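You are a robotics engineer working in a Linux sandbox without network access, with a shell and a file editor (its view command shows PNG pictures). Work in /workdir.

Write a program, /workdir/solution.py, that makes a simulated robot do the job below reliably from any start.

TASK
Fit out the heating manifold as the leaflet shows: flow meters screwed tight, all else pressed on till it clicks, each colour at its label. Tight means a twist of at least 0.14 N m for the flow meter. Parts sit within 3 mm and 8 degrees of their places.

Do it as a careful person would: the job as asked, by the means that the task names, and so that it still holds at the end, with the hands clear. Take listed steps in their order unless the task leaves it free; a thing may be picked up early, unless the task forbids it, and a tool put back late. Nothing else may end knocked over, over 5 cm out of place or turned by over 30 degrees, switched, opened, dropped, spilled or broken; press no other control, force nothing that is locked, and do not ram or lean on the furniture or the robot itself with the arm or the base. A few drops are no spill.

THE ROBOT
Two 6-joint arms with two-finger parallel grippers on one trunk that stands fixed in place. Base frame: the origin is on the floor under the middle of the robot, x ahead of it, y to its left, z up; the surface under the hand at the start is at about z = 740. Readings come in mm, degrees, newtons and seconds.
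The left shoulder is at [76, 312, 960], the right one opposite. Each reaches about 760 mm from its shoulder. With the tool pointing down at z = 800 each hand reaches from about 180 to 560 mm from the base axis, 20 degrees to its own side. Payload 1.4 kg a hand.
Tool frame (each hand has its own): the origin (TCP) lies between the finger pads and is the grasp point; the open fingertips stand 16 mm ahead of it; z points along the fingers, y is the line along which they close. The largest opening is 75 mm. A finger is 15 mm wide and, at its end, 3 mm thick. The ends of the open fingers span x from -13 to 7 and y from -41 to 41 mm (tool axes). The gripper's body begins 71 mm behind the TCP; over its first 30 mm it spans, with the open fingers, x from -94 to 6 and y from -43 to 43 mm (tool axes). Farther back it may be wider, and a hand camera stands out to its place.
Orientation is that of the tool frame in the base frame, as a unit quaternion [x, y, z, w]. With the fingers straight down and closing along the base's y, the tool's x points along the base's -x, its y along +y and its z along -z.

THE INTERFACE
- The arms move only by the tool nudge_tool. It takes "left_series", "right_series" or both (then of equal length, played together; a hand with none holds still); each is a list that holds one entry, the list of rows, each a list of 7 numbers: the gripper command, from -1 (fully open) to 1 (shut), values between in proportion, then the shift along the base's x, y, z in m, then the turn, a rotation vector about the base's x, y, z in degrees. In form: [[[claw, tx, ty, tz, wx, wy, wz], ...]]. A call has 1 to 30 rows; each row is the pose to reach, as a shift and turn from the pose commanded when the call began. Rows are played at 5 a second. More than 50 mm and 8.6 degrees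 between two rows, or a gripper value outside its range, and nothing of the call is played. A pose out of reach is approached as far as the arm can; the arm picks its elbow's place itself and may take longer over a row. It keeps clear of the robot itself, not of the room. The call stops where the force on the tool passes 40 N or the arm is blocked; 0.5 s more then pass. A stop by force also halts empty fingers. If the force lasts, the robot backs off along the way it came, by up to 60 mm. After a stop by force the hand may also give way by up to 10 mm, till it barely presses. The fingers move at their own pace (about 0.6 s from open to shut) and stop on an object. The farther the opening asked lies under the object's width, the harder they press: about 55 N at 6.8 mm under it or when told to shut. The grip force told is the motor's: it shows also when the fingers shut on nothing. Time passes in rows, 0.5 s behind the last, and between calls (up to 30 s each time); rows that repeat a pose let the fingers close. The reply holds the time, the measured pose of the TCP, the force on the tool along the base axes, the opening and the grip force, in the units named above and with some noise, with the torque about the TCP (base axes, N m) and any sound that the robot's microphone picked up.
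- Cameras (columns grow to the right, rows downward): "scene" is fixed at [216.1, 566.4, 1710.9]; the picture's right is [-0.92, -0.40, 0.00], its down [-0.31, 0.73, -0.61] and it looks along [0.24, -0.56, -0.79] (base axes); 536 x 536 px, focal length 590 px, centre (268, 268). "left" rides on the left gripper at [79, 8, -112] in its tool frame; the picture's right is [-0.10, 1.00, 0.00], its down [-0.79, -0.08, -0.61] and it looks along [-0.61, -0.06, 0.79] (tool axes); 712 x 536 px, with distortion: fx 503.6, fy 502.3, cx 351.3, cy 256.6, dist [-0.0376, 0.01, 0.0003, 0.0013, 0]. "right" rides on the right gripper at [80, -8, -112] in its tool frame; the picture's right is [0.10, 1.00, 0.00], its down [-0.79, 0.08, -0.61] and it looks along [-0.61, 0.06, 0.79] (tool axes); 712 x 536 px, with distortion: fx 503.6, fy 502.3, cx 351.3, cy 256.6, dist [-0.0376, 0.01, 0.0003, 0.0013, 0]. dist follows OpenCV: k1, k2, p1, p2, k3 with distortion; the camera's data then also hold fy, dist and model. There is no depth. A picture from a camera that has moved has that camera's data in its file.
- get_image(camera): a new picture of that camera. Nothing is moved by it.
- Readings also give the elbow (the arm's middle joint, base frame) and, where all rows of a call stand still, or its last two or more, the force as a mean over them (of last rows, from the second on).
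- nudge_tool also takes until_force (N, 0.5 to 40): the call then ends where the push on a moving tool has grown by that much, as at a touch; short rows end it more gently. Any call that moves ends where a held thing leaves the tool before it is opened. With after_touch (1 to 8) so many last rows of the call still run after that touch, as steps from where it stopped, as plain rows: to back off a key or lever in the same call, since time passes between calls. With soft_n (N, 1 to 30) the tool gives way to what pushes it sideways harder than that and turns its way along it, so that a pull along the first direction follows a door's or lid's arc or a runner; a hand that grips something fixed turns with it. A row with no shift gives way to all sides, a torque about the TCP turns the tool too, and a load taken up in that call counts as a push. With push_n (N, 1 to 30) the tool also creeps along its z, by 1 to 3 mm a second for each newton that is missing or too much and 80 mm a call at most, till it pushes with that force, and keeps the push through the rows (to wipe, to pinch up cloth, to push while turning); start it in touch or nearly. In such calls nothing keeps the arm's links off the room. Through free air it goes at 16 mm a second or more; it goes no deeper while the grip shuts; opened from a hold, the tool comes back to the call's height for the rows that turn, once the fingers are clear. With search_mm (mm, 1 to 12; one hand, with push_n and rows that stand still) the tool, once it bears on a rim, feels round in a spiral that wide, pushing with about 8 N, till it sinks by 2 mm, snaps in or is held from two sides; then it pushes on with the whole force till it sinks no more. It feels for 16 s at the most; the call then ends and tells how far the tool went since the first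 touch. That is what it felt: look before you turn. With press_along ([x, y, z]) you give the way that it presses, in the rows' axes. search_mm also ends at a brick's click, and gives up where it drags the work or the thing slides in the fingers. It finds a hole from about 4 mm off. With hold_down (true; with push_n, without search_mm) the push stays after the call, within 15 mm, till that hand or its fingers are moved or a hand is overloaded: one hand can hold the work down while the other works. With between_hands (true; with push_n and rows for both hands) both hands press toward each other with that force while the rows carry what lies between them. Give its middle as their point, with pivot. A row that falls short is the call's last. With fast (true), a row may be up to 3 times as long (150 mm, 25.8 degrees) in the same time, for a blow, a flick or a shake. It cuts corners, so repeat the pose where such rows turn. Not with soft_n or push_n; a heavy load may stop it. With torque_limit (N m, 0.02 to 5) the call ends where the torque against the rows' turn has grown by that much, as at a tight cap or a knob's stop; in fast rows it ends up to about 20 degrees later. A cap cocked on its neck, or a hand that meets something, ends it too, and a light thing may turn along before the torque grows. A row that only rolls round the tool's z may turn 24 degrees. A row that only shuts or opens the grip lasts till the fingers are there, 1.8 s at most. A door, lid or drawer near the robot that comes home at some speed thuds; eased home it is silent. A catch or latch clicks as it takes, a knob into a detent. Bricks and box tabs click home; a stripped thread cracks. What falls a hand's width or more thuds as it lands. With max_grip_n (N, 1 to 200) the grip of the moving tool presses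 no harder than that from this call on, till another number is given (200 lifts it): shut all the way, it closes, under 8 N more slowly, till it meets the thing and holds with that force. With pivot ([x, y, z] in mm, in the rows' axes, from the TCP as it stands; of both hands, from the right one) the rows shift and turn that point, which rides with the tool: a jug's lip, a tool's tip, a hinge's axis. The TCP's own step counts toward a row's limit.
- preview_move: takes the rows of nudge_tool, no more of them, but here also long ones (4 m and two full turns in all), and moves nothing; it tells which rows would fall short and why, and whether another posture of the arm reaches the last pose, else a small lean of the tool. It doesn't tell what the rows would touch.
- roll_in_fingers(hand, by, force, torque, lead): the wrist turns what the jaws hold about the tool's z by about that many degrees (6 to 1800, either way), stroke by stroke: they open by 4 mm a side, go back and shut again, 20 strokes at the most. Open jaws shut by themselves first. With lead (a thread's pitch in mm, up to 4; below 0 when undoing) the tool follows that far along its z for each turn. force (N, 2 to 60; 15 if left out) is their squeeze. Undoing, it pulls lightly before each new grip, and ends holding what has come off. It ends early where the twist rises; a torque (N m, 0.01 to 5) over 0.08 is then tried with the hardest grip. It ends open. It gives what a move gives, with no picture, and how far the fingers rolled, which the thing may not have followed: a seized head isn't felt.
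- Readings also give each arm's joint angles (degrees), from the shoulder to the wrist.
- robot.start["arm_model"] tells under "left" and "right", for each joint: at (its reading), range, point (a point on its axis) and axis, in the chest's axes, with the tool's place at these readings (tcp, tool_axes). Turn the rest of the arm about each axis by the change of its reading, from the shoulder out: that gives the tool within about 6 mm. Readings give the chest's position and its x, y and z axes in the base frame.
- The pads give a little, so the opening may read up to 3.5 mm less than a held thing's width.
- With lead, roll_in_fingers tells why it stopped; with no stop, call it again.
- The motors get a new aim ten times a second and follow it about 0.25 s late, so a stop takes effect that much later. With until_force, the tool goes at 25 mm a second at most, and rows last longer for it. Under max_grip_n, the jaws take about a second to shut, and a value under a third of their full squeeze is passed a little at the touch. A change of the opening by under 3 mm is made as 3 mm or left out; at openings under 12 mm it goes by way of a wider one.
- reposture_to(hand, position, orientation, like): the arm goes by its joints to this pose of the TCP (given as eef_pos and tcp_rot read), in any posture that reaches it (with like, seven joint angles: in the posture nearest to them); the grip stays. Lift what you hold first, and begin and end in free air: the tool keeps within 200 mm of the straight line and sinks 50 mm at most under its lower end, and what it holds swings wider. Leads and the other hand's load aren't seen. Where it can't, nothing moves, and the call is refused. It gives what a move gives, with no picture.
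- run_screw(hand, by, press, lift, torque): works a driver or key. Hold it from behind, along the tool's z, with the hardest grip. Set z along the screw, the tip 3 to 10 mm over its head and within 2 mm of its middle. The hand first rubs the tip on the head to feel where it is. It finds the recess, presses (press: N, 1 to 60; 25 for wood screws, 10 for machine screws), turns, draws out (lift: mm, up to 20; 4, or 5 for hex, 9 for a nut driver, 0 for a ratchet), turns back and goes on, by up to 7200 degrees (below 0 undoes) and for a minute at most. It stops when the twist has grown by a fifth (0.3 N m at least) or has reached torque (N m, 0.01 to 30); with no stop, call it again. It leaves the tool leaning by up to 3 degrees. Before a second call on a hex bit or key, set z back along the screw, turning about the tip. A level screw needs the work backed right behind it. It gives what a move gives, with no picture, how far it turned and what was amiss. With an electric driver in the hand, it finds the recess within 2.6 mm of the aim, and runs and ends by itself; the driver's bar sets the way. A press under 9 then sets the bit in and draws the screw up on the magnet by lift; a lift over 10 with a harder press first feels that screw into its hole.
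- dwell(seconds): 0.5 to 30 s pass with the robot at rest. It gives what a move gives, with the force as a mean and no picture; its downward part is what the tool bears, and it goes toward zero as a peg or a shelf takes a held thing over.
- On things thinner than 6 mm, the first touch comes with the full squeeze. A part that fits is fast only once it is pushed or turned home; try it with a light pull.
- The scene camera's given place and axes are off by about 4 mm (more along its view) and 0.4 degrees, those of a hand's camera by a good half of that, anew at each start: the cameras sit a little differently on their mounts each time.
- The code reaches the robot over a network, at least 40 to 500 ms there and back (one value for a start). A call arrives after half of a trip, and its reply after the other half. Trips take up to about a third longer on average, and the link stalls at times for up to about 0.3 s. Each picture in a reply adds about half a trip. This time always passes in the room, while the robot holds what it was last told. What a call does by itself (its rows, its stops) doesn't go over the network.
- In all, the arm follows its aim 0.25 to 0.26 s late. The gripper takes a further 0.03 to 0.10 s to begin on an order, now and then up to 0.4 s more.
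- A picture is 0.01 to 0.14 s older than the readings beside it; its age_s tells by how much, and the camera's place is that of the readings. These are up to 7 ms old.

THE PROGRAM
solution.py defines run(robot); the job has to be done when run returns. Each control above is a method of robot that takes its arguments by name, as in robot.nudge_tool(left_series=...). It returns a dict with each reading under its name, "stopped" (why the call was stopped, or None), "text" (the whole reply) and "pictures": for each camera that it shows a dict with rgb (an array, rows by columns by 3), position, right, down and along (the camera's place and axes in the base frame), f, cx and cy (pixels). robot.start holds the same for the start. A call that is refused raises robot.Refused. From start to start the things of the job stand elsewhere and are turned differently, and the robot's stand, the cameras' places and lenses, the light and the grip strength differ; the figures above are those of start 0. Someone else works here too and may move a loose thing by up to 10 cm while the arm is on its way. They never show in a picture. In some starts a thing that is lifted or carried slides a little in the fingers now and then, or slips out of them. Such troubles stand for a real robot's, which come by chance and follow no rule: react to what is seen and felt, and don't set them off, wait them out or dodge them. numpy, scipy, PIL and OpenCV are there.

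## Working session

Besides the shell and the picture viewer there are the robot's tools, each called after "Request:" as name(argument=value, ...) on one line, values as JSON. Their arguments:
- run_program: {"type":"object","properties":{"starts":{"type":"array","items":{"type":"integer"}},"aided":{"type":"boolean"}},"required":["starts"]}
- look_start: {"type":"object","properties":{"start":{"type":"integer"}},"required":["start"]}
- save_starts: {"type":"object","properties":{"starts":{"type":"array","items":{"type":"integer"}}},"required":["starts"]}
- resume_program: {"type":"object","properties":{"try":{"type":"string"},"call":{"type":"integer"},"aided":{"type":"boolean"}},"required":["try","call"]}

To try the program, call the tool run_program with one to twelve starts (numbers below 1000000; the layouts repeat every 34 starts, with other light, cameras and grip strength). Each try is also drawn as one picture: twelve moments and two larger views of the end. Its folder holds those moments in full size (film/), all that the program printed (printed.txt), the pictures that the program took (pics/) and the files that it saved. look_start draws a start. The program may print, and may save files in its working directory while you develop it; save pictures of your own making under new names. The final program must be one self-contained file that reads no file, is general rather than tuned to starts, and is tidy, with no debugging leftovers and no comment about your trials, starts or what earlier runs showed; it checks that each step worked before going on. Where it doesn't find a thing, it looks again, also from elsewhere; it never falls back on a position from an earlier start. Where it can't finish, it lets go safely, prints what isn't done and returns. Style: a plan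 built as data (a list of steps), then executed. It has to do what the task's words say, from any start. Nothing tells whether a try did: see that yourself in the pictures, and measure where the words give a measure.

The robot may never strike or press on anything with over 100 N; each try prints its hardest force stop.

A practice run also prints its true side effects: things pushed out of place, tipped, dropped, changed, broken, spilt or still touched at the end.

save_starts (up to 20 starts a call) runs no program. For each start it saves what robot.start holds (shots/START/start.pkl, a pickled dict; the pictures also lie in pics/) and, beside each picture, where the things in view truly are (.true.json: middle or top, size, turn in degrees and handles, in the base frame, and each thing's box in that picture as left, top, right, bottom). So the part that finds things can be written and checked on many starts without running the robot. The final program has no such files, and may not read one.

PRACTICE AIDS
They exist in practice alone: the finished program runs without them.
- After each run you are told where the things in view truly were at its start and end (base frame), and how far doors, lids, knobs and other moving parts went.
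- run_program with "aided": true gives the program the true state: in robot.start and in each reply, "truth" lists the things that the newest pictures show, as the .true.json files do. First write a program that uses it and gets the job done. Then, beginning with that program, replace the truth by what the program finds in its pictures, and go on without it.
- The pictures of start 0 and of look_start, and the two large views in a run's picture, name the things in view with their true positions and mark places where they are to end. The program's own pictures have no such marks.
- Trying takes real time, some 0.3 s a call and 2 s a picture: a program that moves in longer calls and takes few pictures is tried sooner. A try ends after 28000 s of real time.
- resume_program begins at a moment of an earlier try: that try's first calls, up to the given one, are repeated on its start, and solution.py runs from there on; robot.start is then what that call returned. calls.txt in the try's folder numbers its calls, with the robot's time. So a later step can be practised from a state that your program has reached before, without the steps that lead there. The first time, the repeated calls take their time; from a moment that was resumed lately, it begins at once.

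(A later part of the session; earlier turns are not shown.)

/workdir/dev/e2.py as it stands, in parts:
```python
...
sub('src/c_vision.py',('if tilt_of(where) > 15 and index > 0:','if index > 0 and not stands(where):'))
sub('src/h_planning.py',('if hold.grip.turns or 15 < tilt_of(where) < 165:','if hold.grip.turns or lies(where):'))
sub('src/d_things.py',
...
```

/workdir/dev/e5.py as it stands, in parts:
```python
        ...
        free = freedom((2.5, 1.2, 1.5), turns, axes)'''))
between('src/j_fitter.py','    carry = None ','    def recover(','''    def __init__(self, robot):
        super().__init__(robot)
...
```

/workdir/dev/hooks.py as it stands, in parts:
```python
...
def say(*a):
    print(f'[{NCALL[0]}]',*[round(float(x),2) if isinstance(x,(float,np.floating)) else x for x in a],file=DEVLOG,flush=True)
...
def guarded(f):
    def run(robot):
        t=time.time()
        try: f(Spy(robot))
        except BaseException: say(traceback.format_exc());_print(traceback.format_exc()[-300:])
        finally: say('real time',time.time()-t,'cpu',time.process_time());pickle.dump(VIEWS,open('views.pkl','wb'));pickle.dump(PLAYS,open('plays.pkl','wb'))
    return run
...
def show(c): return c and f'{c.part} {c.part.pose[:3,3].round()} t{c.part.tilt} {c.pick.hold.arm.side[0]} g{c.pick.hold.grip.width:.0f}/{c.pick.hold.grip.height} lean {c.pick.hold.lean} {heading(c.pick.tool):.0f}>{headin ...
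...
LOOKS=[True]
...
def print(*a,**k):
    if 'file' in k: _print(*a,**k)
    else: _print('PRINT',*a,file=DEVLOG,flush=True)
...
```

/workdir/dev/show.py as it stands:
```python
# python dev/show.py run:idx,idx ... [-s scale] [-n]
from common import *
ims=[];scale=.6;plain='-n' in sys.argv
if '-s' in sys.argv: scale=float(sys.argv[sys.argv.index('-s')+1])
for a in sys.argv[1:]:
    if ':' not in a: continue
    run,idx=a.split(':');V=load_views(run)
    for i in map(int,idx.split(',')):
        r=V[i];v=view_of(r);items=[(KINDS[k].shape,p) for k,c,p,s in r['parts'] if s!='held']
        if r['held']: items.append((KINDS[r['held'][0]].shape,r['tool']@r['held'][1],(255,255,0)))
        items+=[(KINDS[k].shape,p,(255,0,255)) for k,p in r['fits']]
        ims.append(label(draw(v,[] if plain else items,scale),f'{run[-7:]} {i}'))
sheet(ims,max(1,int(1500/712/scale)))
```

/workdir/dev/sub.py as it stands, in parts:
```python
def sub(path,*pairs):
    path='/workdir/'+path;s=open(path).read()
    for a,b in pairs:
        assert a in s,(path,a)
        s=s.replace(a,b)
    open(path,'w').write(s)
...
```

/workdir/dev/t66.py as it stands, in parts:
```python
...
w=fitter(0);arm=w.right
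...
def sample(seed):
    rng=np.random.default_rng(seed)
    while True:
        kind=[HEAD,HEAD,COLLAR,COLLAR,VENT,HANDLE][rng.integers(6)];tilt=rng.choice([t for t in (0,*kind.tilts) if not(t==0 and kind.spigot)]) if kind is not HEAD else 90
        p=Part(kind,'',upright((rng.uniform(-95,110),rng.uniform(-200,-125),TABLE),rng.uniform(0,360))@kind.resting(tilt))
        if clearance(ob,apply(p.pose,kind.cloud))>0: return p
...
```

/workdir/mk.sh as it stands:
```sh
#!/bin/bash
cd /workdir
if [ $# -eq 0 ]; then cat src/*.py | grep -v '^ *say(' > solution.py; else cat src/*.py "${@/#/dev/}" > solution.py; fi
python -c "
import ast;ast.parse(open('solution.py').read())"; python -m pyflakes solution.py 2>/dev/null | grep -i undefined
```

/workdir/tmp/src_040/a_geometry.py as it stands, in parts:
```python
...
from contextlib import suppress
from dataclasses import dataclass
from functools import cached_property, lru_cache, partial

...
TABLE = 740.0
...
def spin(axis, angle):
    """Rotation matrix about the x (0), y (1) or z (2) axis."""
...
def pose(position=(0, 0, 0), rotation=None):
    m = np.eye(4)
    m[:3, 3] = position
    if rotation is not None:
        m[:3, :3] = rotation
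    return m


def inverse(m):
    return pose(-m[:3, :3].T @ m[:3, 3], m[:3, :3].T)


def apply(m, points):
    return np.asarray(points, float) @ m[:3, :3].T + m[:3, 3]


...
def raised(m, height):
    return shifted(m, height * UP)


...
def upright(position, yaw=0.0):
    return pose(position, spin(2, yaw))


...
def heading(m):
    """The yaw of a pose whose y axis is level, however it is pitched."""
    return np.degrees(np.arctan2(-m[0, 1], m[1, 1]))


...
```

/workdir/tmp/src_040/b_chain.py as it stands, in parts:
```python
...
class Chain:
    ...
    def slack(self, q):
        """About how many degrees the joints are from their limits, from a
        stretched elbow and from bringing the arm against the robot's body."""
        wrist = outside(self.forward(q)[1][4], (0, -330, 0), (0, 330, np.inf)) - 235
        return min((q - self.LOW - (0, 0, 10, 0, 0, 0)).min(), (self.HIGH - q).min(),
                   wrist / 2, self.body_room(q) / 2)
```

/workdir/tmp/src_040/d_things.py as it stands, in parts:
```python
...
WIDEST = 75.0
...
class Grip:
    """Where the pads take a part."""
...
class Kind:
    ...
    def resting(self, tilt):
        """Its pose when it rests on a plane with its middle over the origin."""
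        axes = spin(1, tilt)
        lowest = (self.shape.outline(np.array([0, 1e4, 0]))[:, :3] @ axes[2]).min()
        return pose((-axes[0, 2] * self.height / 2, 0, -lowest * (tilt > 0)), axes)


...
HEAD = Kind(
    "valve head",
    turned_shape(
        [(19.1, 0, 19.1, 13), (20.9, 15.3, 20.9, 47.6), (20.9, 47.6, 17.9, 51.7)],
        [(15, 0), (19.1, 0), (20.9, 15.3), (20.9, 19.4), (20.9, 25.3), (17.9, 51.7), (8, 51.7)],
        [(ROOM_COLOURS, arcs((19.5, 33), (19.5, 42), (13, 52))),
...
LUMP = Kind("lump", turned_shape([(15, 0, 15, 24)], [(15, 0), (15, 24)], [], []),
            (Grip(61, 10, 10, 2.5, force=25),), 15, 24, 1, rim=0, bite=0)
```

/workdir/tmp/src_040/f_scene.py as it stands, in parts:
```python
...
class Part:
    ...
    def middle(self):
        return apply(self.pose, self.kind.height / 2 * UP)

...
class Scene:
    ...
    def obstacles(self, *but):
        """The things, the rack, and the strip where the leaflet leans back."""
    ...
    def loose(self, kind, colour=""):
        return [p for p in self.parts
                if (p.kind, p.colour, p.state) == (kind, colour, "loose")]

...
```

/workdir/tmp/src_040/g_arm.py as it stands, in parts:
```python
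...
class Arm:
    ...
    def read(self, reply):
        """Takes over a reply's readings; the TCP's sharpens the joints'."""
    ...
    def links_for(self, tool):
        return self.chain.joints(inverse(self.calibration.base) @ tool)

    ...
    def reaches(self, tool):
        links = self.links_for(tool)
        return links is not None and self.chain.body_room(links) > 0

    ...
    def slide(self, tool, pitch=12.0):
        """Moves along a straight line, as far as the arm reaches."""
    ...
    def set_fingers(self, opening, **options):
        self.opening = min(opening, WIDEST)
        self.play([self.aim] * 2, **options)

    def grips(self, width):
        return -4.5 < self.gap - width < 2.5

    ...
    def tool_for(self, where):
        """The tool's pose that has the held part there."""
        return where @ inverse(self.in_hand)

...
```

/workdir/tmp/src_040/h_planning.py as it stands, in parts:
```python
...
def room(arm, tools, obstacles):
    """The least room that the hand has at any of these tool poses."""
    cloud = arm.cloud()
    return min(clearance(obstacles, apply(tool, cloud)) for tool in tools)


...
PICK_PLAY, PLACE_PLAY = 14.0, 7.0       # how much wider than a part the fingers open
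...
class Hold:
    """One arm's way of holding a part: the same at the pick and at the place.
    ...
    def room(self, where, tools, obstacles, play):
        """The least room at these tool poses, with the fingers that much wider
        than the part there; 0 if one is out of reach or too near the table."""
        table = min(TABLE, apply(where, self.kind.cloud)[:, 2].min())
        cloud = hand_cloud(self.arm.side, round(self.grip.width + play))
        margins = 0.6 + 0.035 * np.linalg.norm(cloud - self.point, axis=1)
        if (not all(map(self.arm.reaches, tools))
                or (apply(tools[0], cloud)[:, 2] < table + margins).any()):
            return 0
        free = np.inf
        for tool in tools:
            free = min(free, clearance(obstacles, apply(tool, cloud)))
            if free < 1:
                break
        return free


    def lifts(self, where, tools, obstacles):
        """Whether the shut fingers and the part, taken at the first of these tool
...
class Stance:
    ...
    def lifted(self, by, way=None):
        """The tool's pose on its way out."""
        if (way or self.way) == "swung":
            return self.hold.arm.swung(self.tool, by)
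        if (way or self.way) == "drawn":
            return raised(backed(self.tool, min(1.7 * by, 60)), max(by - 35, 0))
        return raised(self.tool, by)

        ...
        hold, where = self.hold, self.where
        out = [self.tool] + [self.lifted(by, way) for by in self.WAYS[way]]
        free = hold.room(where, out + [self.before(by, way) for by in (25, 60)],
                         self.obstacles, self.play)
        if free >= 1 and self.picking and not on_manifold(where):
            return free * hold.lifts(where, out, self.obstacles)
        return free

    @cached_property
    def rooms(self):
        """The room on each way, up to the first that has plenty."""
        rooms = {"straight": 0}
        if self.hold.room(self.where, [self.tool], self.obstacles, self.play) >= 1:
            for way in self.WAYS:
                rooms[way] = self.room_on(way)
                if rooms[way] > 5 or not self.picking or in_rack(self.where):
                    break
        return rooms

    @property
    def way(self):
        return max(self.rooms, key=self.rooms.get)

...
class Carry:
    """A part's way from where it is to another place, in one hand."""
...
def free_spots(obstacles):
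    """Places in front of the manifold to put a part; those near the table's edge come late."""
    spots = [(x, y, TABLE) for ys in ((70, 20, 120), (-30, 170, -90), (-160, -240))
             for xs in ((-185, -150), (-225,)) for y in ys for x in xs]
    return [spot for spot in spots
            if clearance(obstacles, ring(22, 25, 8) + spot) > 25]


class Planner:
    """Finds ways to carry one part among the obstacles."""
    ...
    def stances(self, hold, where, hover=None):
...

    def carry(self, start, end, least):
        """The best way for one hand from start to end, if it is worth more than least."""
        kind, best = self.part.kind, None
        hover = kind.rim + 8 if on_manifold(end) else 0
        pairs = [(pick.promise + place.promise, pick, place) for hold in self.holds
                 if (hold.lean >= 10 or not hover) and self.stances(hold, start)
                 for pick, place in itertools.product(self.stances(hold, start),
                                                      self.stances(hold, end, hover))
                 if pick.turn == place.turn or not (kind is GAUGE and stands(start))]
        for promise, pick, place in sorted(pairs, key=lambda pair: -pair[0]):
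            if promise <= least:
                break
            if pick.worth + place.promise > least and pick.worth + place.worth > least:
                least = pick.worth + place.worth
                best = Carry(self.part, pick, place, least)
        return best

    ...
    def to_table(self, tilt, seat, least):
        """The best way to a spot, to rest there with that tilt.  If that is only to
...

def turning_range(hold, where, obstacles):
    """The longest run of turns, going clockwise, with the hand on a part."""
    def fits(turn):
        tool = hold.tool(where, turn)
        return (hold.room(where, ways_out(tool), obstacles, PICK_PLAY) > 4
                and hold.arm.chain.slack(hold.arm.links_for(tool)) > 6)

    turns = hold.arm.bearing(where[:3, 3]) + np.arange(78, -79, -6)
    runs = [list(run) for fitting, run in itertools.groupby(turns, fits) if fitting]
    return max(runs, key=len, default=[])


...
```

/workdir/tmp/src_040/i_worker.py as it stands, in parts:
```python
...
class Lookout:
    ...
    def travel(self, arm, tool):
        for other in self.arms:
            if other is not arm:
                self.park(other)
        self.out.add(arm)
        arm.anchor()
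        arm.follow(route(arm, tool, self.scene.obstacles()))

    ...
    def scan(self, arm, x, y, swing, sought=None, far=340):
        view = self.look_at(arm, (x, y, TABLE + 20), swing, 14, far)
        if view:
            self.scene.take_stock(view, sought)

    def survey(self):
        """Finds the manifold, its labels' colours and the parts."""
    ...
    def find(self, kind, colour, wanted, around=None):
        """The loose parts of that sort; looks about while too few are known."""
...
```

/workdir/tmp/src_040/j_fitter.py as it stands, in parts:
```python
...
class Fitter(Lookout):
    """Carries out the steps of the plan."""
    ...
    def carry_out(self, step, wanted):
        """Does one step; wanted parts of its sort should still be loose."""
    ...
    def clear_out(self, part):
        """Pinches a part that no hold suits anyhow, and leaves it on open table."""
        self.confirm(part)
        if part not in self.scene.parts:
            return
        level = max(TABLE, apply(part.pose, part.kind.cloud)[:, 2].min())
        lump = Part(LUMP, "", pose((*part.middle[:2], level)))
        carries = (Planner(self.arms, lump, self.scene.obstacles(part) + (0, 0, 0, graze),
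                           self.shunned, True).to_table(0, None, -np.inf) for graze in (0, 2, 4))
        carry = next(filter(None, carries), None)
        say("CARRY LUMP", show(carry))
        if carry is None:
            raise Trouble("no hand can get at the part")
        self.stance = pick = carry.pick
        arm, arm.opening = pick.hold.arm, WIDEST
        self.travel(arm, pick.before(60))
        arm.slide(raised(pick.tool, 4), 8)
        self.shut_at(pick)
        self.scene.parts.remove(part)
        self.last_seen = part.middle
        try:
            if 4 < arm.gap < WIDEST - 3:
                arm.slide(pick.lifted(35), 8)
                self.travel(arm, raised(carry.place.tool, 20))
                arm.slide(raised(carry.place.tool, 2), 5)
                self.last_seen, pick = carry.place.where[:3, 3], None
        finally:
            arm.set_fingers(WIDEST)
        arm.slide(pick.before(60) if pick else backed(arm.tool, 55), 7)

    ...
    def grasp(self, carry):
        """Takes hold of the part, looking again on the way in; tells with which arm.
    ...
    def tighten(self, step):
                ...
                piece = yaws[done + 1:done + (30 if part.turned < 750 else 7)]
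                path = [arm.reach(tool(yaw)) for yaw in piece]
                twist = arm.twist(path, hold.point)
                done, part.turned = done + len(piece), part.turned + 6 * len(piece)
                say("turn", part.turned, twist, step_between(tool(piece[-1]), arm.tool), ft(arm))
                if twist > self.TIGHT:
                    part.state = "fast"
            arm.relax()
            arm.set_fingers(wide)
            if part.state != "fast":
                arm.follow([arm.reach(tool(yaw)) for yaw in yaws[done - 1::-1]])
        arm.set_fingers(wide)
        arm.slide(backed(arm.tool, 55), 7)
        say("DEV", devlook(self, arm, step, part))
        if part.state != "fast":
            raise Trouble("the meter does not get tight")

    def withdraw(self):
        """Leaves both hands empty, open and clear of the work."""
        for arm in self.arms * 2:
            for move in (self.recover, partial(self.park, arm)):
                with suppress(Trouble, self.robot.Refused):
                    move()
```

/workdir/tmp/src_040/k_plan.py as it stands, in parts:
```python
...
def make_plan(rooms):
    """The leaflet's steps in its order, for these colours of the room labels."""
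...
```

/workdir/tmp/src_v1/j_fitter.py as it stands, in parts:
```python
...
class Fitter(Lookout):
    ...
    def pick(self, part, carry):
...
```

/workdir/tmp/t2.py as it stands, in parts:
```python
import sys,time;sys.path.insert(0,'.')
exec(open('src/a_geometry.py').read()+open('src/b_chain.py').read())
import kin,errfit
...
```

```bash
cd /workdir/dev; cat > e70.py <<'EOF'
from sub import *
sub('src/a_geometry.py',("from dataclasses import dataclass\n","from dataclasses import dataclass, replace\n"))
sub('src/h_planning.py',
("""        return free


    def lifts""","""        return free

    def lifts"""),
("""    def carry(self, start, end, least):""",
"""    @cached_property
    def ease(self):
        \"\"\"The worth of the best pick.\"\"\"
        return max((stance.worth for hold in self.holds
                    for stance in self.stances(hold, self.part.pose)), default=-np.inf)

    def carry(self, start, end, least):"""),
("""def turning_range(""",
"""def lumps(part):
    \"\"\"Stand-ins for a part that no hold suits: the whole of it, for the wide open
    fingers from any side, and slices of it, each for narrower ones from one side.\"\"\"
    cloud = apply(part.pose, part.kind.cloud)
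    level = max(TABLE, cloud[:, 2].min())
    yield Part(LUMP, "", pose((*part.middle[:2], level)))
    for aside, yaw in itertools.product((0, -0.2, 0.2), range(0, 180, 15)):
        low, high = np.sort(cloud @ spin(2, yaw), 0)[[0, -1]]
        (x, y, z), (length, width, _) = (low + high) / 2, high - low
        grip = Grip(width - 4, z - level, 12, 2.5, (0, 180), -12 - 30 * abs(aside), force=25)
        yield Part(replace(LUMP, grips=(grip,), symmetry=180), "",
                   upright(spin(2, yaw) @ (x + aside * length, y, level), yaw))


def best_pinch(arms, part, obstacles, shunned):
    \"\"\"The best carry of one of the part's stand-ins to open table, or None.\"\"\"
    planners = [Planner(arms, lump, obstacles, shunned, True) for lump in lumps(part)]
    carries = (planner.to_table(0, None, -np.inf)
               for planner in sorted(planners, key=lambda planner: -planner.ease)
               if planner.ease > -np.inf)
    return next(filter(None, carries), None)


def turning_range("""))
sub('src/j_fitter.py',
("""        level = max(TABLE, apply(part.pose, part.kind.cloud)[:, 2].min())
        lump = Part(LUMP, "", pose((*part.middle[:2], level)))
        carries = (Planner(self.arms, lump, self.scene.obstacles(part) + (0, 0, 0, graze),
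                           self.shunned, True).to_table(0, None, -np.inf) for graze in (0, 2, 4))
""","""        carries = (best_pinch(self.arms, part, self.scene.obstacles(part) + (0, 0, 0, graze),
                              self.shunned) for graze in (0, 2, 4))
"""),
("""        arm, arm.opening = pick.hold.arm, WIDEST
""","""        arm, wide = pick.hold.arm, min(pick.hold.grip.width + PICK_PLAY, WIDEST)
        arm.opening = wide
"""),
("if 4 < arm.gap < WIDEST - 3:","if 4 < arm.gap < wide - 3:"),
("""            arm.set_fingers(WIDEST)
        arm.slide(pick.before""","""            arm.set_fingers(wide)
        arm.slide(pick.before"""))
EOF
python e70.py; cd ..; ./mk.sh hooks.py full.py; cd dev; cat common.py | head -20
cat > t67.py <<'EOF'
from t66 import *
def one(seed):
    p=sample(seed) if seed else Part(HEAD,'',upright((24,-146,TABLE),-20)@HEAD.resting(90));t=time.time()
    s=f'{seed:3d} {p.kind.name:12s} t{p.tilt:3d} {p.middle[:2].round()} yaw {heading(p.pose):5.0f}'
    for g in (0,2,4):
        c=best_pinch(w.arms,p,ob+(0,0,0,g),())
        if c: break
    return s+f' g{g} {show(c)} {c and c.pick.rooms} {time.time()-t:.0f}s'
if __name__=='__main__':
  with Pool(2) as P:
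    for s in P.imap(one,[0,7,9,10,11,13,21,24,27,28,36,42,45,2,3,5,44,47]): print(s,flush=True)
EOF
OMP_NUM_THREADS=1 timeout 570 python t67.py
```

```text
import sys,os,json,glob,pickle
sys.path.insert(0,'/workdir')
for f in sorted(glob.glob('/workdir/src/*.py')): exec(compile(open(f).read(),f,'exec'))
np.set_printoptions(precision=2,suppress=True,linewidth=190,floatmode='fixed')
def things(s):
    T={}
    for f in glob.glob(f'/workdir/shots/{s}/pics/*.true.json'):
        for t in json.load(open(f))['things']: T[(t['name'],*t['centre'])]=t
    T=list(T.values())
    M=sorted([t for t in T if t['name']=='flow meter'],key=lambda t:t['centre'][0])
    if len(M)==4:
        T=[t for t in T if t['name']!='air vent']
        for m in M[2:]: T.append(dict(name='air vent',centre=list(np.array(m['centre'])+spin(2,m['yaw'])@[-61,0,-2]),yaw=m['yaw'],foot_top_z=[747,804]))
    return T
def draw(view,items,scale=1,others=None):
    im=np.clip(view.rgb,0,255).astype(np.uint8)[...,::-1].copy()
    if scale!=1: im=cv2.resize(im,None,fx=scale,fy=scale,interpolation=cv2.INTER_CUBIC)
    for shape,where,*col in items:
        for u in view.trace(shape,where,np.zeros((0,FACES,4)) if others is None else others)[1]: cv2.circle(im,tuple((((u+.5)*scale-.5)*16).astype(int)),10 if scale==1 else 18,col[0] if col else (0,255,0),-1,cv2.LINE_AA,4)
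    return im
  0 valve head   t 90 [  24.00 -146.00] yaw   -20 g0 lump [  24.00 -155.00  740.00] t0 r g57/20.899954353305134 lean -34 -90>105 drawn w -44.3 to [-225.00   20.00] t0 {'straight': np.float64(-5.024067145729333), 'swung': np.float64(-2.0624423999082495), 'drawn': np.float64(1.3817776048951202)} 4s
  7 wing handle  t 90 [  89.00 -142.00] yaw    81 g4 None None 4s
  9 lock collar  t180 [ -36.00 -155.00] yaw   -80 g4 None None 14s
 10 wing handle  t180 [ -67.00 -148.00] yaw   -57 g0 lump [ -77.00 -148.00  741.00] t0 r g31/11.207692307692355 lean 46 -0>45 drawn w -37.3 to [-185.00   70.00] t0 {'straight': np.float64(0.0), 'swung': np.float64(-7.550806313926699), 'drawn': np.float64(2.322264016415147)} 6s
 11 valve head   t 90 [   7.00 -155.00] yaw    10 g4 lump [   7.00 -155.00  740.00] t0 r g42/20.899954353305134 lean 30 -0>45 w -26.3 to [-185.00   70.00] t0 {'straight': np.float64(2.7477400557296505), 'swung': np.float64(0.0), 'drawn': np.float64(2.7477400557296505)} 14s
 13 wing handle  t180 [  80.00 -139.00] yaw    94 g4 None None 5s
 21 wing handle  t  0 [ 101.00 -149.00] yaw    71 g4 lump [ 112.00 -149.00  740.00] t0 r g19/11.207692307692241 lean 30 -0>45 swung w -36.1 to [-185.00   70.00] t0 {'straight': np.float64(-1.4126843215953215), 'swung': np.float64(1.4533410821891266), 'drawn': np.float64(-4.4126843215953215)} 6s
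 24 lock collar  t  0 [ -12.00 -157.00] yaw  -178 g4 lump [ -12.00 -164.00  740.00] t0 r g30/10.450000000000045 lean -34 -90>105 drawn w -42.2 to [-225.00   20.00] t0 {'straight': np.float64(-3.613959099660086), 'swung': np.float64(-0.006794945213300707), 'drawn': np.float64(1.3274921559915356)} 15s
 27 air vent     t 90 [  96.00 -141.00] yaw     4 g4 None None 6s
 28 lock collar  t180 [  86.00 -143.00] yaw    12 g4 lump [  85.00 -149.00  740.00] t0 r g30/10.450000000000045 lean -38 -105>105 drawn w -45.6 to [-225.00   20.00] t0 {'straight': np.float64(-3.438470919918217), 'swung': np.float64(-3.5224237575358757), 'drawn': np.float64(2.5392362887935747)} 6s
 36 wing handle  t180 [  10.00 -160.00] yaw   -45 g0 lump [  10.00 -168.00  741.00] t0 r g39/11.207692307692355 lean -34 -90>105 drawn w -35.0 to [-225.00   20.00] t0 {'straight': np.float64(-4.5589295975791515), 'swung': np.float64(-4.0188385973540335), 'drawn': np.float64(5.021587618786903)} 5s
 42 air vent     t 90 [  95.00 -152.00] yaw   -64 g2 lump [  92.00 -160.00  740.00] t0 r g43/15.899979901592246 lean -38 -105>105 drawn w -50.6 to [-225.00   20.00] t0 {'straight': np.float64(-4.184012080318212), 'swung': np.float64(-2.5944390343760233), 'drawn': np.float64(2.5653605821966607)} 4s
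 45 wing handle  t 90 [  13.00 -143.00] yaw   -68 g4 None None 11s
  2 lock collar  t 90 [  54.00 -186.00] yaw    20 g0 lump [  54.00 -186.00  740.00] t0 r g61/10 lean -6 -105>53 w -9.0 to [-185.00   70.00] t0 {'straight': np.float64(9.443163178614377)} 6s
  3 valve head   t 90 [  56.00 -191.00] yaw   141 g0 lump [  56.00 -191.00  740.00] t0 r g61/10 lean -2 -105>45 w -9.1 to [-185.00   70.00] t0 {'straight': np.float64(8.066196179437924)} 6s
  5 air vent     t 90 [  71.00 -161.00] yaw   103 g0 lump [  71.00 -161.00  740.00] t0 r g61/10 lean -34 -112>105 drawn w -19.9 to [-185.00   20.00] t0 {'straight': np.float64(0.965602264839049), 'swung': np.float64(-3.332240705142368), 'drawn': np.float64(4.8174917386179885)} 2s
 44 valve head   t 90 [  44.00 -154.00] yaw   -16 g0 lump [  44.00 -154.00  740.00] t0 r g61/10 lean -34 -98>105 drawn w -19.8 to [-185.00   20.00] t0 {'straight': np.float64(0.0), 'swung': np.float64(-4.293882243008724), 'drawn': np.float64(4.397323157384072)} 6s
 47 valve head   t 90 [  60.00 -165.00] yaw    37 g0 lump [  60.00 -165.00  740.00] t0 r g61/10 lean -22 -105>82 drawn w -12.6 to [-185.00   20.00] t0 {'straight': np.float64(0.0), 'swung': np.float64(-6.599937770774936), 'drawn': np.float64(10.062544333620309)} 4s
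```

```bash
cd /workdir/dev; cat > e71.py <<'EOF'
from sub import *
s=open('/workdir/src/h_planning.py').read()
a=s.index('def lumps(part)');b=s.index('def best_pinch')
s=s[:a]+'''def lumps(part):
    """Stand-ins for a part that no hold suits: the whole of it, for the wide open
    fingers from any side, and slices of it, each for narrower ones from one side."""
    cloud = apply(part.pose, part.kind.cloud)
    level = max(TABLE, cloud[:, 2].min())
    yield Part(LUMP, "", pose((*part.middle[:2], level)))
    for aside, yaw in itertools.product((0, -0.2, 0.2), range(0, 180, 15)):
        low, high = np.sort(cloud @ spin(2, yaw), 0)[[0, -1]]
        (x, y, z), (length, width, _) = (low + high) / 2, high - low
        where = upright(spin(2, yaw) @ (x + aside * length, y, level), yaw)
        grip = Grip(width - 4, z - level, 12, 2.5, (0, 180), -12 - 30 * abs(aside), force=25)
        kind = replace(LUMP, grips=(grip,), radius=width / 2, symmetry=180)
        kind.cloud = apply(inverse(where), cloud)
        yield Part(kind, "", where)


'''+s[b:]
open('/workdir/src/h_planning.py','w').write(s)
EOF
python e71.py; OMP_NUM_THREADS=1 timeout 570 python t67.py | cut -c1-150
cat > exp19.py <<'EOF'

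# forced: lay a head between the bars' ends, then fetch and mount it
LOOKS[0]=False
def lay(w,part,xy,yaw):
    """hold a head over the gap, as low and flat as can be, and let it go"""
    if part.tilt==0:
        pl=Planner(w.arms[1:],part,w.scene.obstacles(part));best=None
        for spot in free_spots(pl.obstacles)[:9]:
            for h in [Hold(w.right,HEAD,HEAD.grips[0],l) for l in (0,4,8,12,-6,-12)]:
                for pick in Planner(w.arms[1:],part,pl.obstacles,(),True).stances(h,part.pose):
                    if pick.worth>-40 and (not best or pick.worth>best.worth): best=pick
            break
        say('CARRY LAY',best and (best.hold.lean,best.worth))
        w.carry=Carry(part,best,best,0);arm=w.grasp(w.carry);arm.slide(w.stance.lifted(35),8)
    else: return
    O=w.scene.obstacles();best=None
    for z in range(765,860,5):
        for tilt in (90,80,70,60,50):
            for dy in (0,-15,15,-30,30):
                for sg in (1,-1):
                    where=pose((*xy,z),spin(2,yaw+dy)@spin(1,sg*tilt))@pose((0,0,-26));t=arm.tool_for(where)
                    if arm.reaches(t) and arm.chain.slack(arm.links_for(t))>5 and room(arm,[t,raised(t,20),raised(t,50)],O)>5 and apply(t,arm.cloud())[:,2].min()>TABLE+4:
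                        best=best or (t,z,tilt,dy,sg)
    say('CARRY LAY',best and best[1:]);w.travel(arm,raised(best[0],30));arm.slide(best[0],6)
    arm.set_fingers(50);arm.held=None;arm.slide(raised(arm.tool,50),8);w.scene.parts.remove(part)
def main(robot):
    w=Fitter(robot);w.survey();plan=make_plan(w.scene.rooms)
    for st in plan[:8]: w.scene.parts.append(Part(st.kind,'',st.seat,'fast'))
    for st,xy,yaw in zip(plan[8:12],TARGETS,(-20,0,10,-10)):
        try:
            lay(w,w.find(HEAD,st.colour,1)[0],xy,yaw)
            w.scan(w.right,0,-170,0,HEAD);say('TROUBLE lies',[(p.middle.round(),p.tilt,round(heading(p.pose))) for p in w.scene.loose(HEAD,st.colour)])
            w.carry_out(st,1);say('DONE',st)
        except Trouble as e: say('TROUBLE',e)
    w.withdraw()
TARGETS=[(0,-152),(0,-158),(-2,-150),(2,-155)]
CAP=800;TCAP=2400
run=guarded(main)
EOF
cd ..; ./mk.sh hooks.py exp19.py
```

```text
  0 valve head   t 90 [  24.00 -146.00] yaw   -20 g2 lump [  24.00 -155.00  740.00] t0 r g57/20.899954353305134 lean -34 -90>105 drawn w -40.3 to [-22
  7 wing handle  t 90 [  89.00 -142.00] yaw    81 g4 None None 5s
  9 lock collar  t180 [ -36.00 -155.00] yaw   -80 g4 None None 18s
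 10 wing handle  t180 [ -67.00 -148.00] yaw   -57 g2 lump [ -77.00 -148.00  741.00] t0 r g31/11.207692307692355 lean 50 -0>45 drawn w -34.8 to [-185.0
 11 valve head   t 90 [   7.00 -155.00] yaw    10 g4 lump [   7.00 -155.00  740.00] t0 r g42/20.899954353305134 lean 30 -0>45 w -26.3 to [-185.00   70
 13 wing handle  t180 [  80.00 -139.00] yaw    94 g4 None None 6s
 21 wing handle  t  0 [ 101.00 -149.00] yaw    71 g4 lump [ 112.00 -149.00  740.00] t0 r g19/11.207692307692241 lean 30 -0>45 swung w -36.1 to [-185.0
 24 lock collar  t  0 [ -12.00 -157.00] yaw  -178 g4 lump [ -12.00 -164.00  740.00] t0 r g30/10.450000000000045 lean -34 -90>105 drawn w -42.2 to [-22
 27 air vent     t 90 [  96.00 -141.00] yaw     4 g4 None None 4s
 28 lock collar  t180 [  86.00 -143.00] yaw    12 g4 lump [  85.00 -149.00  740.00] t0 r g30/10.450000000000045 lean -38 -105>105 drawn w -45.6 to [-2
 36 wing handle  t180 [  10.00 -160.00] yaw   -45 g0 lump [  10.00 -168.00  741.00] t0 r g39/11.207692307692355 lean -34 -90>105 drawn w -35.0 to [-22
 42 air vent     t 90 [  95.00 -152.00] yaw   -64 g2 lump [  92.00 -160.00  740.00] t0 r g43/15.899979901592246 lean -38 -105>105 drawn w -50.6 to [-2
 45 wing handle  t 90 [  13.00 -143.00] yaw   -68 g4 None None 9s
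  2 lock collar  t 90 [  54.00 -186.00] yaw    20 g0 lump [  54.00 -186.00  740.00] t0 r g61/10 lean -6 -105>53 w -9.0 to [-185.00   70.00] t0 {'strai
  3 valve head   t 90 [  56.00 -191.00] yaw   141 g0 lump [  56.00 -191.00  740.00] t0 r g61/10 lean -2 -105>45 w -9.1 to [-185.00   70.00] t0 {'strai
  5 air vent     t 90 [  71.00 -161.00] yaw   103 g0 lump [  71.00 -161.00  740.00] t0 r g61/10 lean -34 -112>105 drawn w -19.9 to [-185.00   20.00] t
 44 valve head   t 90 [  44.00 -154.00] yaw   -16 g0 lump [  44.00 -154.00  740.00] t0 r g61/10 lean -34 -98>105 drawn w -19.8 to [-185.00   20.00] t0
 47 valve head   t 90 [  60.00 -165.00] yaw    37 g0 lump [  60.00 -165.00  740.00] t0 r g61/10 lean -22 -105>82 drawn w -12.6 to [-185.00   20.00] t0
```

Request:
run_program(starts=[284,281])

```text
start 284: the program ran to its end; ended at 1308 s after 537 calls; force stops 0; side effects: none; picture: runs/041_start284/film.png
truly, at the start (base frame, mm): flow meter middle [468.0, 234.0, 777.0], turned -86.0 degrees; flow meter middle [529.0, 238.0, 777.0], turned -86.0 degrees; flow meter middle [591.0, 243.0, 777.0], turned -86.0 degrees; flow meter middle [653.0, 248.0, 777.0], turned -86.0 degrees; lock collar middle [330.0, -244.0, 750.0], turned -84.0 degrees; lock collar middle [396.0, -208.0, 750.0], turned -110.0 degrees; lock collar middle [477.0, -288.0, 750.0], turned -116.0 degrees; lock collar middle [552.0, -299.0, 750.0], turned -101.0 degrees; valve head middle [559.0, -367.0, 766.0], turned -84.0 degrees; valve head middle [387.0, -363.0, 766.0], turned -76.0 degrees; valve head middle [622.0, -402.0, 766.0], turned -95.0 degrees; valve head middle [482.0, -370.0, 766.0], turned -103.0 degrees; pipe thermometer middle [463.0, 294.0, 759.0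], turned -86.0 degrees; pipe thermometer middle [525.0, 298.0, 759.0], turned -86.0 degrees; wing handle middle [345.0, -489.0, 752.0], turned -74.0 degrees; wing handle middle [489.0, -440.0, 752.0], turned -100.0 degrees
truly, at the end (base frame, mm): flow meter middle [468.0, 234.0, 777.0], turned -86.0 degrees; flow meter middle [529.0, 238.0, 777.0], turned -86.0 degrees; flow meter middle [591.0, 243.0, 777.0], turned -86.0 degrees; flow meter middle [653.0, 248.0, 777.0], turned -86.0 degrees; lock collar middle [330.0, -244.0, 750.0], turned -84.0 degrees; lock collar middle [396.0, -208.0, 750.0], turned -110.0 degrees; lock collar middle [477.0, -288.0, 750.0], turned -116.0 degrees; lock collar middle [554.0, -301.0, 750.0], turned -103.0 degrees; valve head middle [585.0, 5.0, 864.0], turned 23.0 degrees; valve head middle [390.0, -447.0, 766.0], turned -73.0 degrees; valve head middle [585.0, -105.0, 864.0], turned 44.0 degrees; valve head middle [585.0, -160.0, 864.0], turned -65.0 degrees; pipe thermometer middle [463.0, 294.0, 759.0], turned -86.0 degrees; pipe thermometer middle [525.0, 298.0, 759.0], turned -86.0 degrees; wing handle middle [345.0, -489.0, 752.0], turned -74.0 degrees; wing handle middle [489.0, -440.0, 752.0], turned -100.0 degrees

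start 281: the program ran to its end; ended at 490 s after 198 calls; force stops 0; side effects: none; picture: runs/041_start281/film.png
truly, at the start (base frame, mm): flow meter middle [493.0, 294.0, 777.0], turned -98.0 degrees; flow meter middle [554.0, 285.0, 777.0], turned -98.0 degrees; flow meter middle [615.0, 276.0, 777.0], turned -98.0 degrees; flow meter middle [677.0, 268.0, 777.0], turned -98.0 degrees; lock collar middle [401.0, -231.0, 750.0], turned -88.0 degrees; lock collar middle [442.0, -308.0, 750.0], turned -113.0 degrees; lock collar middle [514.0, -294.0, 750.0], turned -69.0 degrees; lock collar middle [635.0, -291.0, 750.0], turned -100.0 degrees; valve head middle [560.0, -362.0, 766.0], turned -86.0 degrees; valve head middle [324.0, -271.0, 766.0], turned -112.0 degrees; valve head middle [630.0, -394.0, 766.0], turned -87.0 degrees; valve head middle [479.0, -396.0, 766.0], turned -114.0 degrees; pipe thermometer middle [501.0, 353.0, 759.0], turned -98.0 degrees; pipe thermometer middle [563.0, 344.0, 759.0], turned -98.0 degrees; wing handle middle [422.0, -379.0, 752.0], turned -80.0 degrees; wing handle middle [654.0, -483.0, 752.0], turned -126.0 degrees
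truly, at the end (base frame, mm): flow meter middle [493.0, 294.0, 777.0], turned -98.0 degrees; flow meter middle [554.0, 285.0, 777.0], turned -98.0 degrees; flow meter middle [615.0, 276.0, 777.0], turned -98.0 degrees; flow meter middle [677.0, 268.0, 777.0], turned -98.0 degrees; lock collar middle [401.0, -231.0, 750.0], turned -88.0 degrees; lock collar middle [442.0, -308.0, 750.0], turned -113.0 degrees; lock collar middle [514.0, -294.0, 750.0], turned -69.0 degrees; valve head middle [585.0, 5.0, 864.0], turned -88.0 degrees; valve head middle [324.0, -271.0, 766.0], turned -112.0 degrees; valve head middle [630.0, -394.0, 766.0], turned -87.0 degrees; valve head middle [479.0, -396.0, 766.0], turned -114.0 degrees; pipe thermometer middle [501.0, 353.0, 759.0], turned -98.0 degrees; pipe thermometer middle [563.0, 344.0, 759.0], turned -98.0 degrees; wing handle middle [422.0, -379.0, 752.0], turned -80.0 degrees; wing handle middle [654.0, -483.0, 752.0], turned -126.0 degrees; air vent middle [624.0, 336.0, 775.0], turned -98.0 degrees
ifted(35),8)
                                        ~~~~~~~^^^^^^^^^
  File "solution.py", line 2096, in grasp
    part, stance, hold = carry.part, carry.pick, carry.pick.hold
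                                                 ^^^^^^^^^^^^^^^
AttributeError: 'NoneType' object has no attribute 'hold'
```

```bash
cd /workdir; for r in 041_start284 041_start281; do echo == $r; grep -v '^\[[0-9]*\] \(turn\|over\|landed\|pushed\|slid\|DEV\|view\|held\|pick\)' runs/$r/dev.txt | cut -c1-190 | head -70; done
```

```text
== 041_start284
[76] CARRY LAY (12, np.float64(-1.5338400796095208))
[84] at [-1.2  0.4 -0.2  0.0  0.1  0.1] F [-3.2  1.0  0.4] T [-2 -5 -1] gap 55.9 grip 0.0 t 132.8
[85] shut [-1.1  0.4  1.3 -0.0 -0.1  0.1] F [-1.9  0.5  0.5] T [1 1 0] gap 40.1 grip 59.2 t 134.4
[86] CARRY LAY (845, 60, 15, -1)
[95] TROUBLE lies [(array([  -2.0, -156.0,  767.0]), 0, 0)]
[95] CARRY press on the green valve head at circuit 1 green valve head [  -2.0 -156.0  741.0] t0 r g42/42 lean 34 7>30 w -22.4 to [50.0 82.5] t0
PRINT Trying to press on the green valve head at circuit 1: the part is not where it was.
[98] TROUBLE press on the green valve head at circuit 1 the part is not where it was
[107] CARRY press on the green valve head at circuit 1 None
[113] CARRY LUMP lump [  -0.0 -153.0  741.0] t0 r g38/20.95823270259075 lean 26 -0>45 w -26.5 to [-185.0   70.0] t0
[120] at [ 0.2  1.4  0.3  0.5 -0.7  0.2] F [-1.3 -0.7  0.8] T [-4 -2 -3] gap 51.2 grip 0.0 t 258.7
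[121] shut [ 0.6 -0.5  0.4  0.4 -0.8 -0.1] F [-2.4 -0.1  0.9] T [-4  0 -1] gap 41.1 grip 22.8 t 260.4
[135] CARRY press on the green valve head at circuit 1 green valve head [-166.0   86.0  761.0] t90 r g42/38 lean -48 43>120 w -14.5 to [-185.0   20.0] t0
[148] at [-1.7 -0.4 -1.0  0.3  0.0  0.2] F [-1.5 -1.2  1.5] T [-2  0  2] gap 55.3 grip 0.1 t 332.2
[149] shut [-1.5 -0.6 -1.0  0.3  0.0  0.2] F [-1.3 -1.2  1.0] T [-2  0 -1] gap 41.0 grip 60.0 t 333.6
[157] down [1.0 2.1 2.1 0.2 0.0 0.1] F [-1.8 -1.5  2.3] T [-1  7 -6] gap 41.0 grip 59.9 t 347.8
[160] CARRY press on the green valve head at circuit 1 green valve head [-184.0   22.0  740.0] t0 l g42/38 lean 38 -53>-30 w -10.1 to [50.0 82.5] t0
[170] at [-0.8  0.1 -0.8  0.1 -0.5  0.0] F [-0.2  1.4  0.4] T [ 5 -3  2] gap 55.9 grip 0.1 t 377.3
[171] shut [-0.8  0.1 -0.8  0.1 -0.5  0.0] F [-1.0  1.4  1.1] T [ 8  1 -1] gap 40.6 grip 59.9 t 378.9
[172]    >> stopped in row 7 (left hand): the held thing left the tool; the commanded pose is now the measured one
PRINT Trying to press on the green valve head at circuit 1: the left arm was stopped: stopped in row 7 (left hand): the held thing left the tool; the commanded pose is now the measured one.
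[173] TROUBLE press on the green valve head at circuit 1 the left arm was stopped: stopped in row 7 (left hand): the held thing left the tool; the commanded pose is now the measured one
[182] CARRY press on the green valve head at circuit 1 green valve head [-183.0   24.0  742.0] t0 l g42/38 lean 38 -53>-30 w -10.1 to [50.0 82.5] t0
[195] at [-0.3  1.9 -1.7  0.3 -0.6  0.2] F [-0.6  1.7  1.0] T [ 0 -2  4] gap 55.1 grip 0.1 t 437.0
[196] shut [-0.4  1.8 -1.5  0.2 -0.5  0.2] F [-1.4  1.7  1.3] T [-2  3  2] gap 40.3 grip 60.4 t 438.7
[210]    >> heard: snap
[213] DONE press on the green valve head at circuit 1
[213] CARRY LAY (0, np.float64(-0.12308203329969047))
[222] at [ 1.4 -0.4 -0.9 -0.1 -0.4  0.2] F [-0.1  0.4  0.4] T [3 1 2] gap 55.9 grip 0.0 t 498.8
[223] shut [ 3.1 -0.6  1.3 -0.2 -0.7  0.2] F [-0.0 -0.2  0.7] T [ 1 -1 -2] gap 0.0 grip 45.8 t 500.4
[228] TROUBLE the fingers do not get hold of the part
[228] CARRY LAY (-12, np.float64(-14.91793723829478))
[235] at [-0.8  1.1 -0.6 -0.0  0.2  0.2] F [-2.9 -0.1  0.6] T [-1  2  1] gap 55.8 grip 0.1 t 525.1
[236] shut [-0.6  0.7 -0.5 -0.1  0.2  0.1] F [-1.8  0.2  0.7] T [-9 -1  0] gap 40.8 grip 59.7 t 526.8
[237] CARRY LAY (850, 60, 15, -1)
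[246] TROUBLE lies [(array([  34.0, -159.0,  767.0]), 180, 0)]
[246] CARRY press on the purple valve head at circuit 3 None
[249] CARRY LUMP lump [  36.0 -159.0  740.0] t0 r g61/10 lean -26 -98>68 drawn w -21.0 to [-225.0   20.0] t0
[255] at [ 0.5 -0.1  1.5  0.0 -0.3 -0.0] F [ 1.8  0.1 -1.7] T [-5 -1  3] gap 74.8 grip 0.0 t 610.0
[256] shut [-1.2 -0.0 -1.6 -0.0  0.2 -0.0] F [ 2.2 -0.5 -0.7] T [-3 -1  0] gap 40.6 grip 24.1 t 612.9
[285] CARRY press on the purple valve head at circuit 3 purple valve head [-224.0   26.0  793.0] t180 r g42/38 lean 144 98>45 swung w -13.5 to [-203.4   51.6] t90
PRINT Trying to press on the purple valve head at circuit 3: the part is not where it was.
[288] TROUBLE press on the purple valve head at circuit 3 the part is not where it was
[341] CARRY press on the purple valve head at circuit 3 purple valve head [-222.0   25.0  793.0] t180 r g42/38 lean 144 98>45 swung w -13.5 to [-203.4   51.6] t90
[349] at [ 0.1  0.3 -1.3  0.3  0.2 -0.3] F [-0.1  0.5  0.8] T [-4  2 -4] gap 55.6 grip 0.0 t 846.9
[350] shut [-0.2  0.5 -1.3  0.4  0.2 -0.4] F [-0.8  0.2  1.9] T [-4  7 -2] gap 40.6 grip 59.9 t 848.6
[354]    >> heard: thud / stopped in row 29 (right hand): the held thing left the tool; the commanded pose is now the measured one
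PRINT Trying to press on the purple valve head at circuit 3: the right arm was stopped: stopped in row 29 (right hand): the held thing left the tool; the commanded pose is now the measured o
[355] TROUBLE press on the purple valve head at circuit 3 the right arm was stopped: stopped in row 29 (right hand): the held thing left the tool; the commanded pose is now the measured one
[367] CARRY press on the purple valve head at circuit 3 purple valve head [-201.0  244.0  763.0] t90 r g42/38 lean -36 67>105 w -14.1 to [-185.0   20.0] t0
[381] at [ 0.4 -1.0 -0.6  0.3 -0.0 -0.4] F [-1.2 -1.7  0.5] T [-1  0 -4] gap 55.1 grip 0.0 t 934.0
[382] shut [ 0.3 -1.0 -0.6  0.3 -0.0 -0.4] F [-1.0 -1.6  1.2] T [ 1  0 -1] gap 40.6 grip 60.3 t 935.6
[390] down [ 0.5  3.1  2.0  0.5  0.1 -0.2] F [-2.2 -2.0  3.3] T [12  8  1] gap 40.6 grip 59.6 t 951.5
[393] CARRY press on the purple valve head at circuit 3 purple valve head [-185.0   23.0  740.0] t0 r g42/38 lean 30 38>23 w -7.7 to [ 50.0 -27.5] t0
[402] at [-0.5 -1.2  0.0  0.1 -0.3 -0.0] F [-1.0 -1.2  1.3] T [ 0 -1 -1] gap 55.6 grip 0.1 t 976.4
[403] shut [-0.6 -1.2 -0.1  0.1 -0.2 -0.0] F [-1.4 -0.5  0.9] T [-2  5 -4] gap 40.6 grip 60.5 t 978.0
[417]    >> heard: snap
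[420] DONE press on the purple valve head at circuit 3
[420] CARRY LAY (0, np.float64(-0.10678488842384809))
[427] at [ 0.9 -0.6  0.8  0.1 -0.2 -0.2] F [-2.4 -0.6  0.6] T [-2  2 -2] gap 55.4 grip 0.1 t 1034.8
[428] shut [ 1.0  0.3  0.9  0.0 -0.2 -0.0] F [-1.7  0.2  1.8] T [ 2 -2  0] gap 40.8 grip 59.7 t 1036.5
[429] CARRY LAY (850, 70, 0, -1)
[437] TROUBLE lies [(array([ -17.0, -187.0,  762.0]), 90, 120)]
[437] CARRY press on the orange valve head at circuit 4 None
[443] CARRY LUMP lump [ -18.0 -190.0  743.0] t0 r g58/21.563406939326796 lean -10 -105>45 swung w -28.2 to [-225.0   20.0] t0
[448] at [ 0.2  1.0 -0.7 -0.1 -0.2  0.3] F [-3.1 -0.9  0.9] T [1 0 1] gap 72.8 grip 0.1 t 1106.9
[449] shut [-1.4  2.1  0.1  0.0 -0.3  0.4] F [-2.5  0.2  0.5] T [ 1 -1 -7] gap 60.7 grip 23.0 t 1108.5
[453]    >> stopped in row 22 (right hand): the held thing left the tool; the commanded pose is now the measured one
PRINT Trying to press on the orange valve head at circuit 4: the right arm was stopped: stopped in row 22 (right hand): the held thing left the tool; the commanded pose is now the measured o
[455] TROUBLE press on the orange valve head at circuit 4 the right arm was stopped: stopped in row 22 (right hand): the held thing left the tool; the commanded pose is now the measured one
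== 041_start281
[76] CARRY LAY (12, np.float64(-1.5067546531872424))
[84] at [ 0.7  0.1 -1.3 -0.5  0.0  0.1] F [0.4 0.1 0.6] T [-5  1  3] gap 56.1 grip 0.0 t 144.7
[85] shut [ 1.1  0.4 -0.8 -0.5 -0.1  0.1] F [-0.5 -0.3  1.6] T [ 4 -1  0] gap 40.5 grip 50.5 t 146.4
[86] CARRY LAY (845, 70, 15, -1)
[95] TROUBLE lies [(array([  31.0, -181.0,  763.0]), 90, -175)]
[95] CARRY press on the green valve head at circuit 1 None
[98] CARRY LUMP lump [  31.0 -181.0  742.0] t0 r g61/10 lean -6 -98>53 drawn w -13.8 to [-185.0   70.0] t0
[104] at [-0.7 -0.4 -1.3 -0.3  0.3  0.3] F [ 0.0 -0.6  1.8] T [-3  1  3] gap 75.1 grip 0.1 t 222.6
[105] shut [-0.8 -0.7 -1.1 -0.3  0.3  0.3] F [-0.4 -0.3  1.3] T [-3  8  4] gap 53.4 grip 22.0 t 224.4
[120] CARRY press on the green valve head at circuit 1 green valve head [-197.0   98.0  763.0] t90 r g42/38 lean -90 142>45 w -14.4 to [-166.6   38.4] t90
[132] at [ 1.6 -0.6  0.1 -0.0 -0.1 -0.0] F [0.5 0.4 1.0] T [3 3 0] gap 55.4 grip 0.0 t 328.7
[133] shut [ 1.5 -0.5  0.3  0.0 -0.2 -0.1] F [-0.6 -0.7  2.4] T [ 5  5 -3] gap 40.5 grip 50.0 t 330.0
[140] down [-1.0  0.8  1.6 -0.0  0.0 -0.1] F [0.0 0.5 5.1] T [-3  2  1] gap 40.5 grip 50.5 t 344.3
[143] CARRY press on the green valve head at circuit 1 green valve head [-168.0   39.0  761.0] t90 r g42/38 lean -42 45>112 w -14.4 to [-185.0   20.0] t0
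[156] at [-0.4 -1.1 -1.1  0.4 -0.1  0.3] F [-1.1 -0.7  1.4] T [ 1  0 -2] gap 55.4 grip 0.1 t 393.0
[157] shut [-0.6 -1.0 -1.1  0.4 -0.1  0.3] F [-0.7 -0.9  1.7] T [ 1 -3  1] gap 41.1 grip 50.3 t 394.8
[165] down [-1.0  0.4  2.6 -0.7  0.1  0.1] F [-2.4 -2.1  3.7] T [ 5 10 -2] gap 41.1 grip 49.7 t 410.3
[168] CARRY press on the green valve head at circuit 1 green valve head [-186.0   20.0  740.0] t0 r g42/38 lean 38 38>30 w -12.2 to [50.0 82.5] t0
[177] at [-1.2 -0.0 -0.7  0.3  0.1 -0.1] F [-0.5 -1.6  0.7] T [2 3 2] gap 55.1 grip 0.1 t 436.6
[178] shut [-1.2 -0.0 -0.6  0.3  0.1 -0.1] F [-1.4 -0.9  0.8] T [ 3 -2  3] gap 41.1 grip 50.3 t 437.9
[192]    >> heard: snap
[195] DONE press on the green valve head at circuit 1
[195] CARRY LAY (0, np.float64(-0.08747940895106013))
[198] TROUBLE the part is not where it was
[198] CARRY LAY None
[198] Traceback (most recent call last):
  File "solution.py", line 2379, in run
    try: f(Spy(robot))
         ~^^^^^^^^^^^^
  File "solution.py", line 2448, in main
    lay(w,w.find(HEAD,st.colour,1)[0],xy,yaw)
    ~~~^^^^^^^^^^^^^^^^^^^^^^^^^^^^^^^^^^^^^^
  File "solution.py", line 2431, in lay
    w.carry=Carry(part,best,best,0);arm=w.grasp(w.carry);arm.slide(w.stance.lifted(35),8)
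                                        ~~~~~~~^^^^^^^^^
  File "solution.py", line 2096, in grasp
    part, stance, hold = carry.part, carry.pick, carry.pick.hold
                                                 ^^^^^^^^^^^^^^^
AttributeError: 'NoneType' object has no attribute 'hold'

[198] real time 503.16 cpu 111.19
```

```bash
cd /workdir; grep -v '^\[[0-9]*\] \(turn\|over\|landed\|pushed\|slid\|DEV\|view\|held\|pick\)' runs/041_start284/dev.txt | cut -c1-190 | tail -n +71;  grep '^\[\(28[0-9]\|34[0-9]\|35[0-5]\)\]' runs/041_start284/dev.txt | cut -c1-150
```

```text
[487] CARRY press on the orange valve head at circuit 4 orange valve head [-201.0  121.0  762.0] t90 l g42/42 lean 62 -100>-45 swung w -13.9 to [-150.0   70.0] t0
[495] at [ 0.6 -1.1  0.6 -0.2  0.1  0.4] F [-1.3  0.7  0.6] T [ 2  4 -3] gap 55.3 grip 0.0 t 1212.6
[496] shut [ 0.9 -1.9  2.6 -0.5  0.0  0.5] F [-0.8  0.8  1.9] T [-7  3 -1] gap 40.8 grip 59.8 t 1214.3
[504] down [ 0.8 -3.2  1.8 -0.6 -0.5 -0.3] F [-1.5  1.4  4.6] T [ 8 17  4] gap 40.6 grip 59.1 t 1230.1
[507] CARRY press on the orange valve head at circuit 4 orange valve head [-149.0   67.0  740.0] t0 r g42/42 lean 30 45>45 w -8.8 to [ 50.0 -82.5] t0
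[517] at [-1.3 -0.1 -0.9  0.1 -0.1  0.2] F [-2.3 -1.3 -0.2] T [-4  3  3] gap 56.8 grip 0.0 t 1259.3
[518] shut [-1.3 -0.4 -1.0  0.1 -0.1  0.2] F [-1.3 -1.3  0.2] T [4 4 2] gap 41.0 grip 60.1 t 1261.0
[532]    >> heard: snap
[535] DONE press on the orange valve head at circuit 4
[537] real time 1343.25 cpu 315.38
[285] CARRY press on the purple valve head at circuit 3 purple valve head [-224.0   26.0  793.0] t180 r g42/38 lean 144 98>45 swung w -13.5 to [-203.4
[288] pick 62 purple valve head None None 
[288] TROUBLE press on the purple valve head at circuit 3 the part is not where it was
[341] CARRY press on the purple valve head at circuit 3 purple valve head [-222.0   25.0  793.0] t180 r g42/38 lean 144 98>45 swung w -13.5 to [-203.4
[344] pick 79 purple valve head None None 
[346] pick 80 purple valve head None None 
[349] at [ 0.1  0.3 -1.3  0.3  0.2 -0.3] F [-0.1  0.5  0.8] T [-4  2 -4] gap 55.6 grip 0.0 t 846.9
[350] shut [-0.2  0.5 -1.3  0.4  0.2 -0.4] F [-0.8  0.2  1.9] T [-4  7 -2] gap 40.6 grip 59.9 t 848.6
[352] held 81 [-0.7  0.2  0.2 -0.0 -1.1 -0.0] 0.89 118 tilt 172.06 
[354]    >> heard: thud / stopped in row 29 (right hand): the held thing left the tool; the commanded pose is now the measured one
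[355] TROUBLE press on the purple valve head at circuit 3 the right arm was stopped: stopped in row 29 (right hand): the held thing left the tool; the
```

```bash
cd /workdir/dev; python show.py 041_start284:62,79,80,81 -s 0.7
```

```text
(no output)
```

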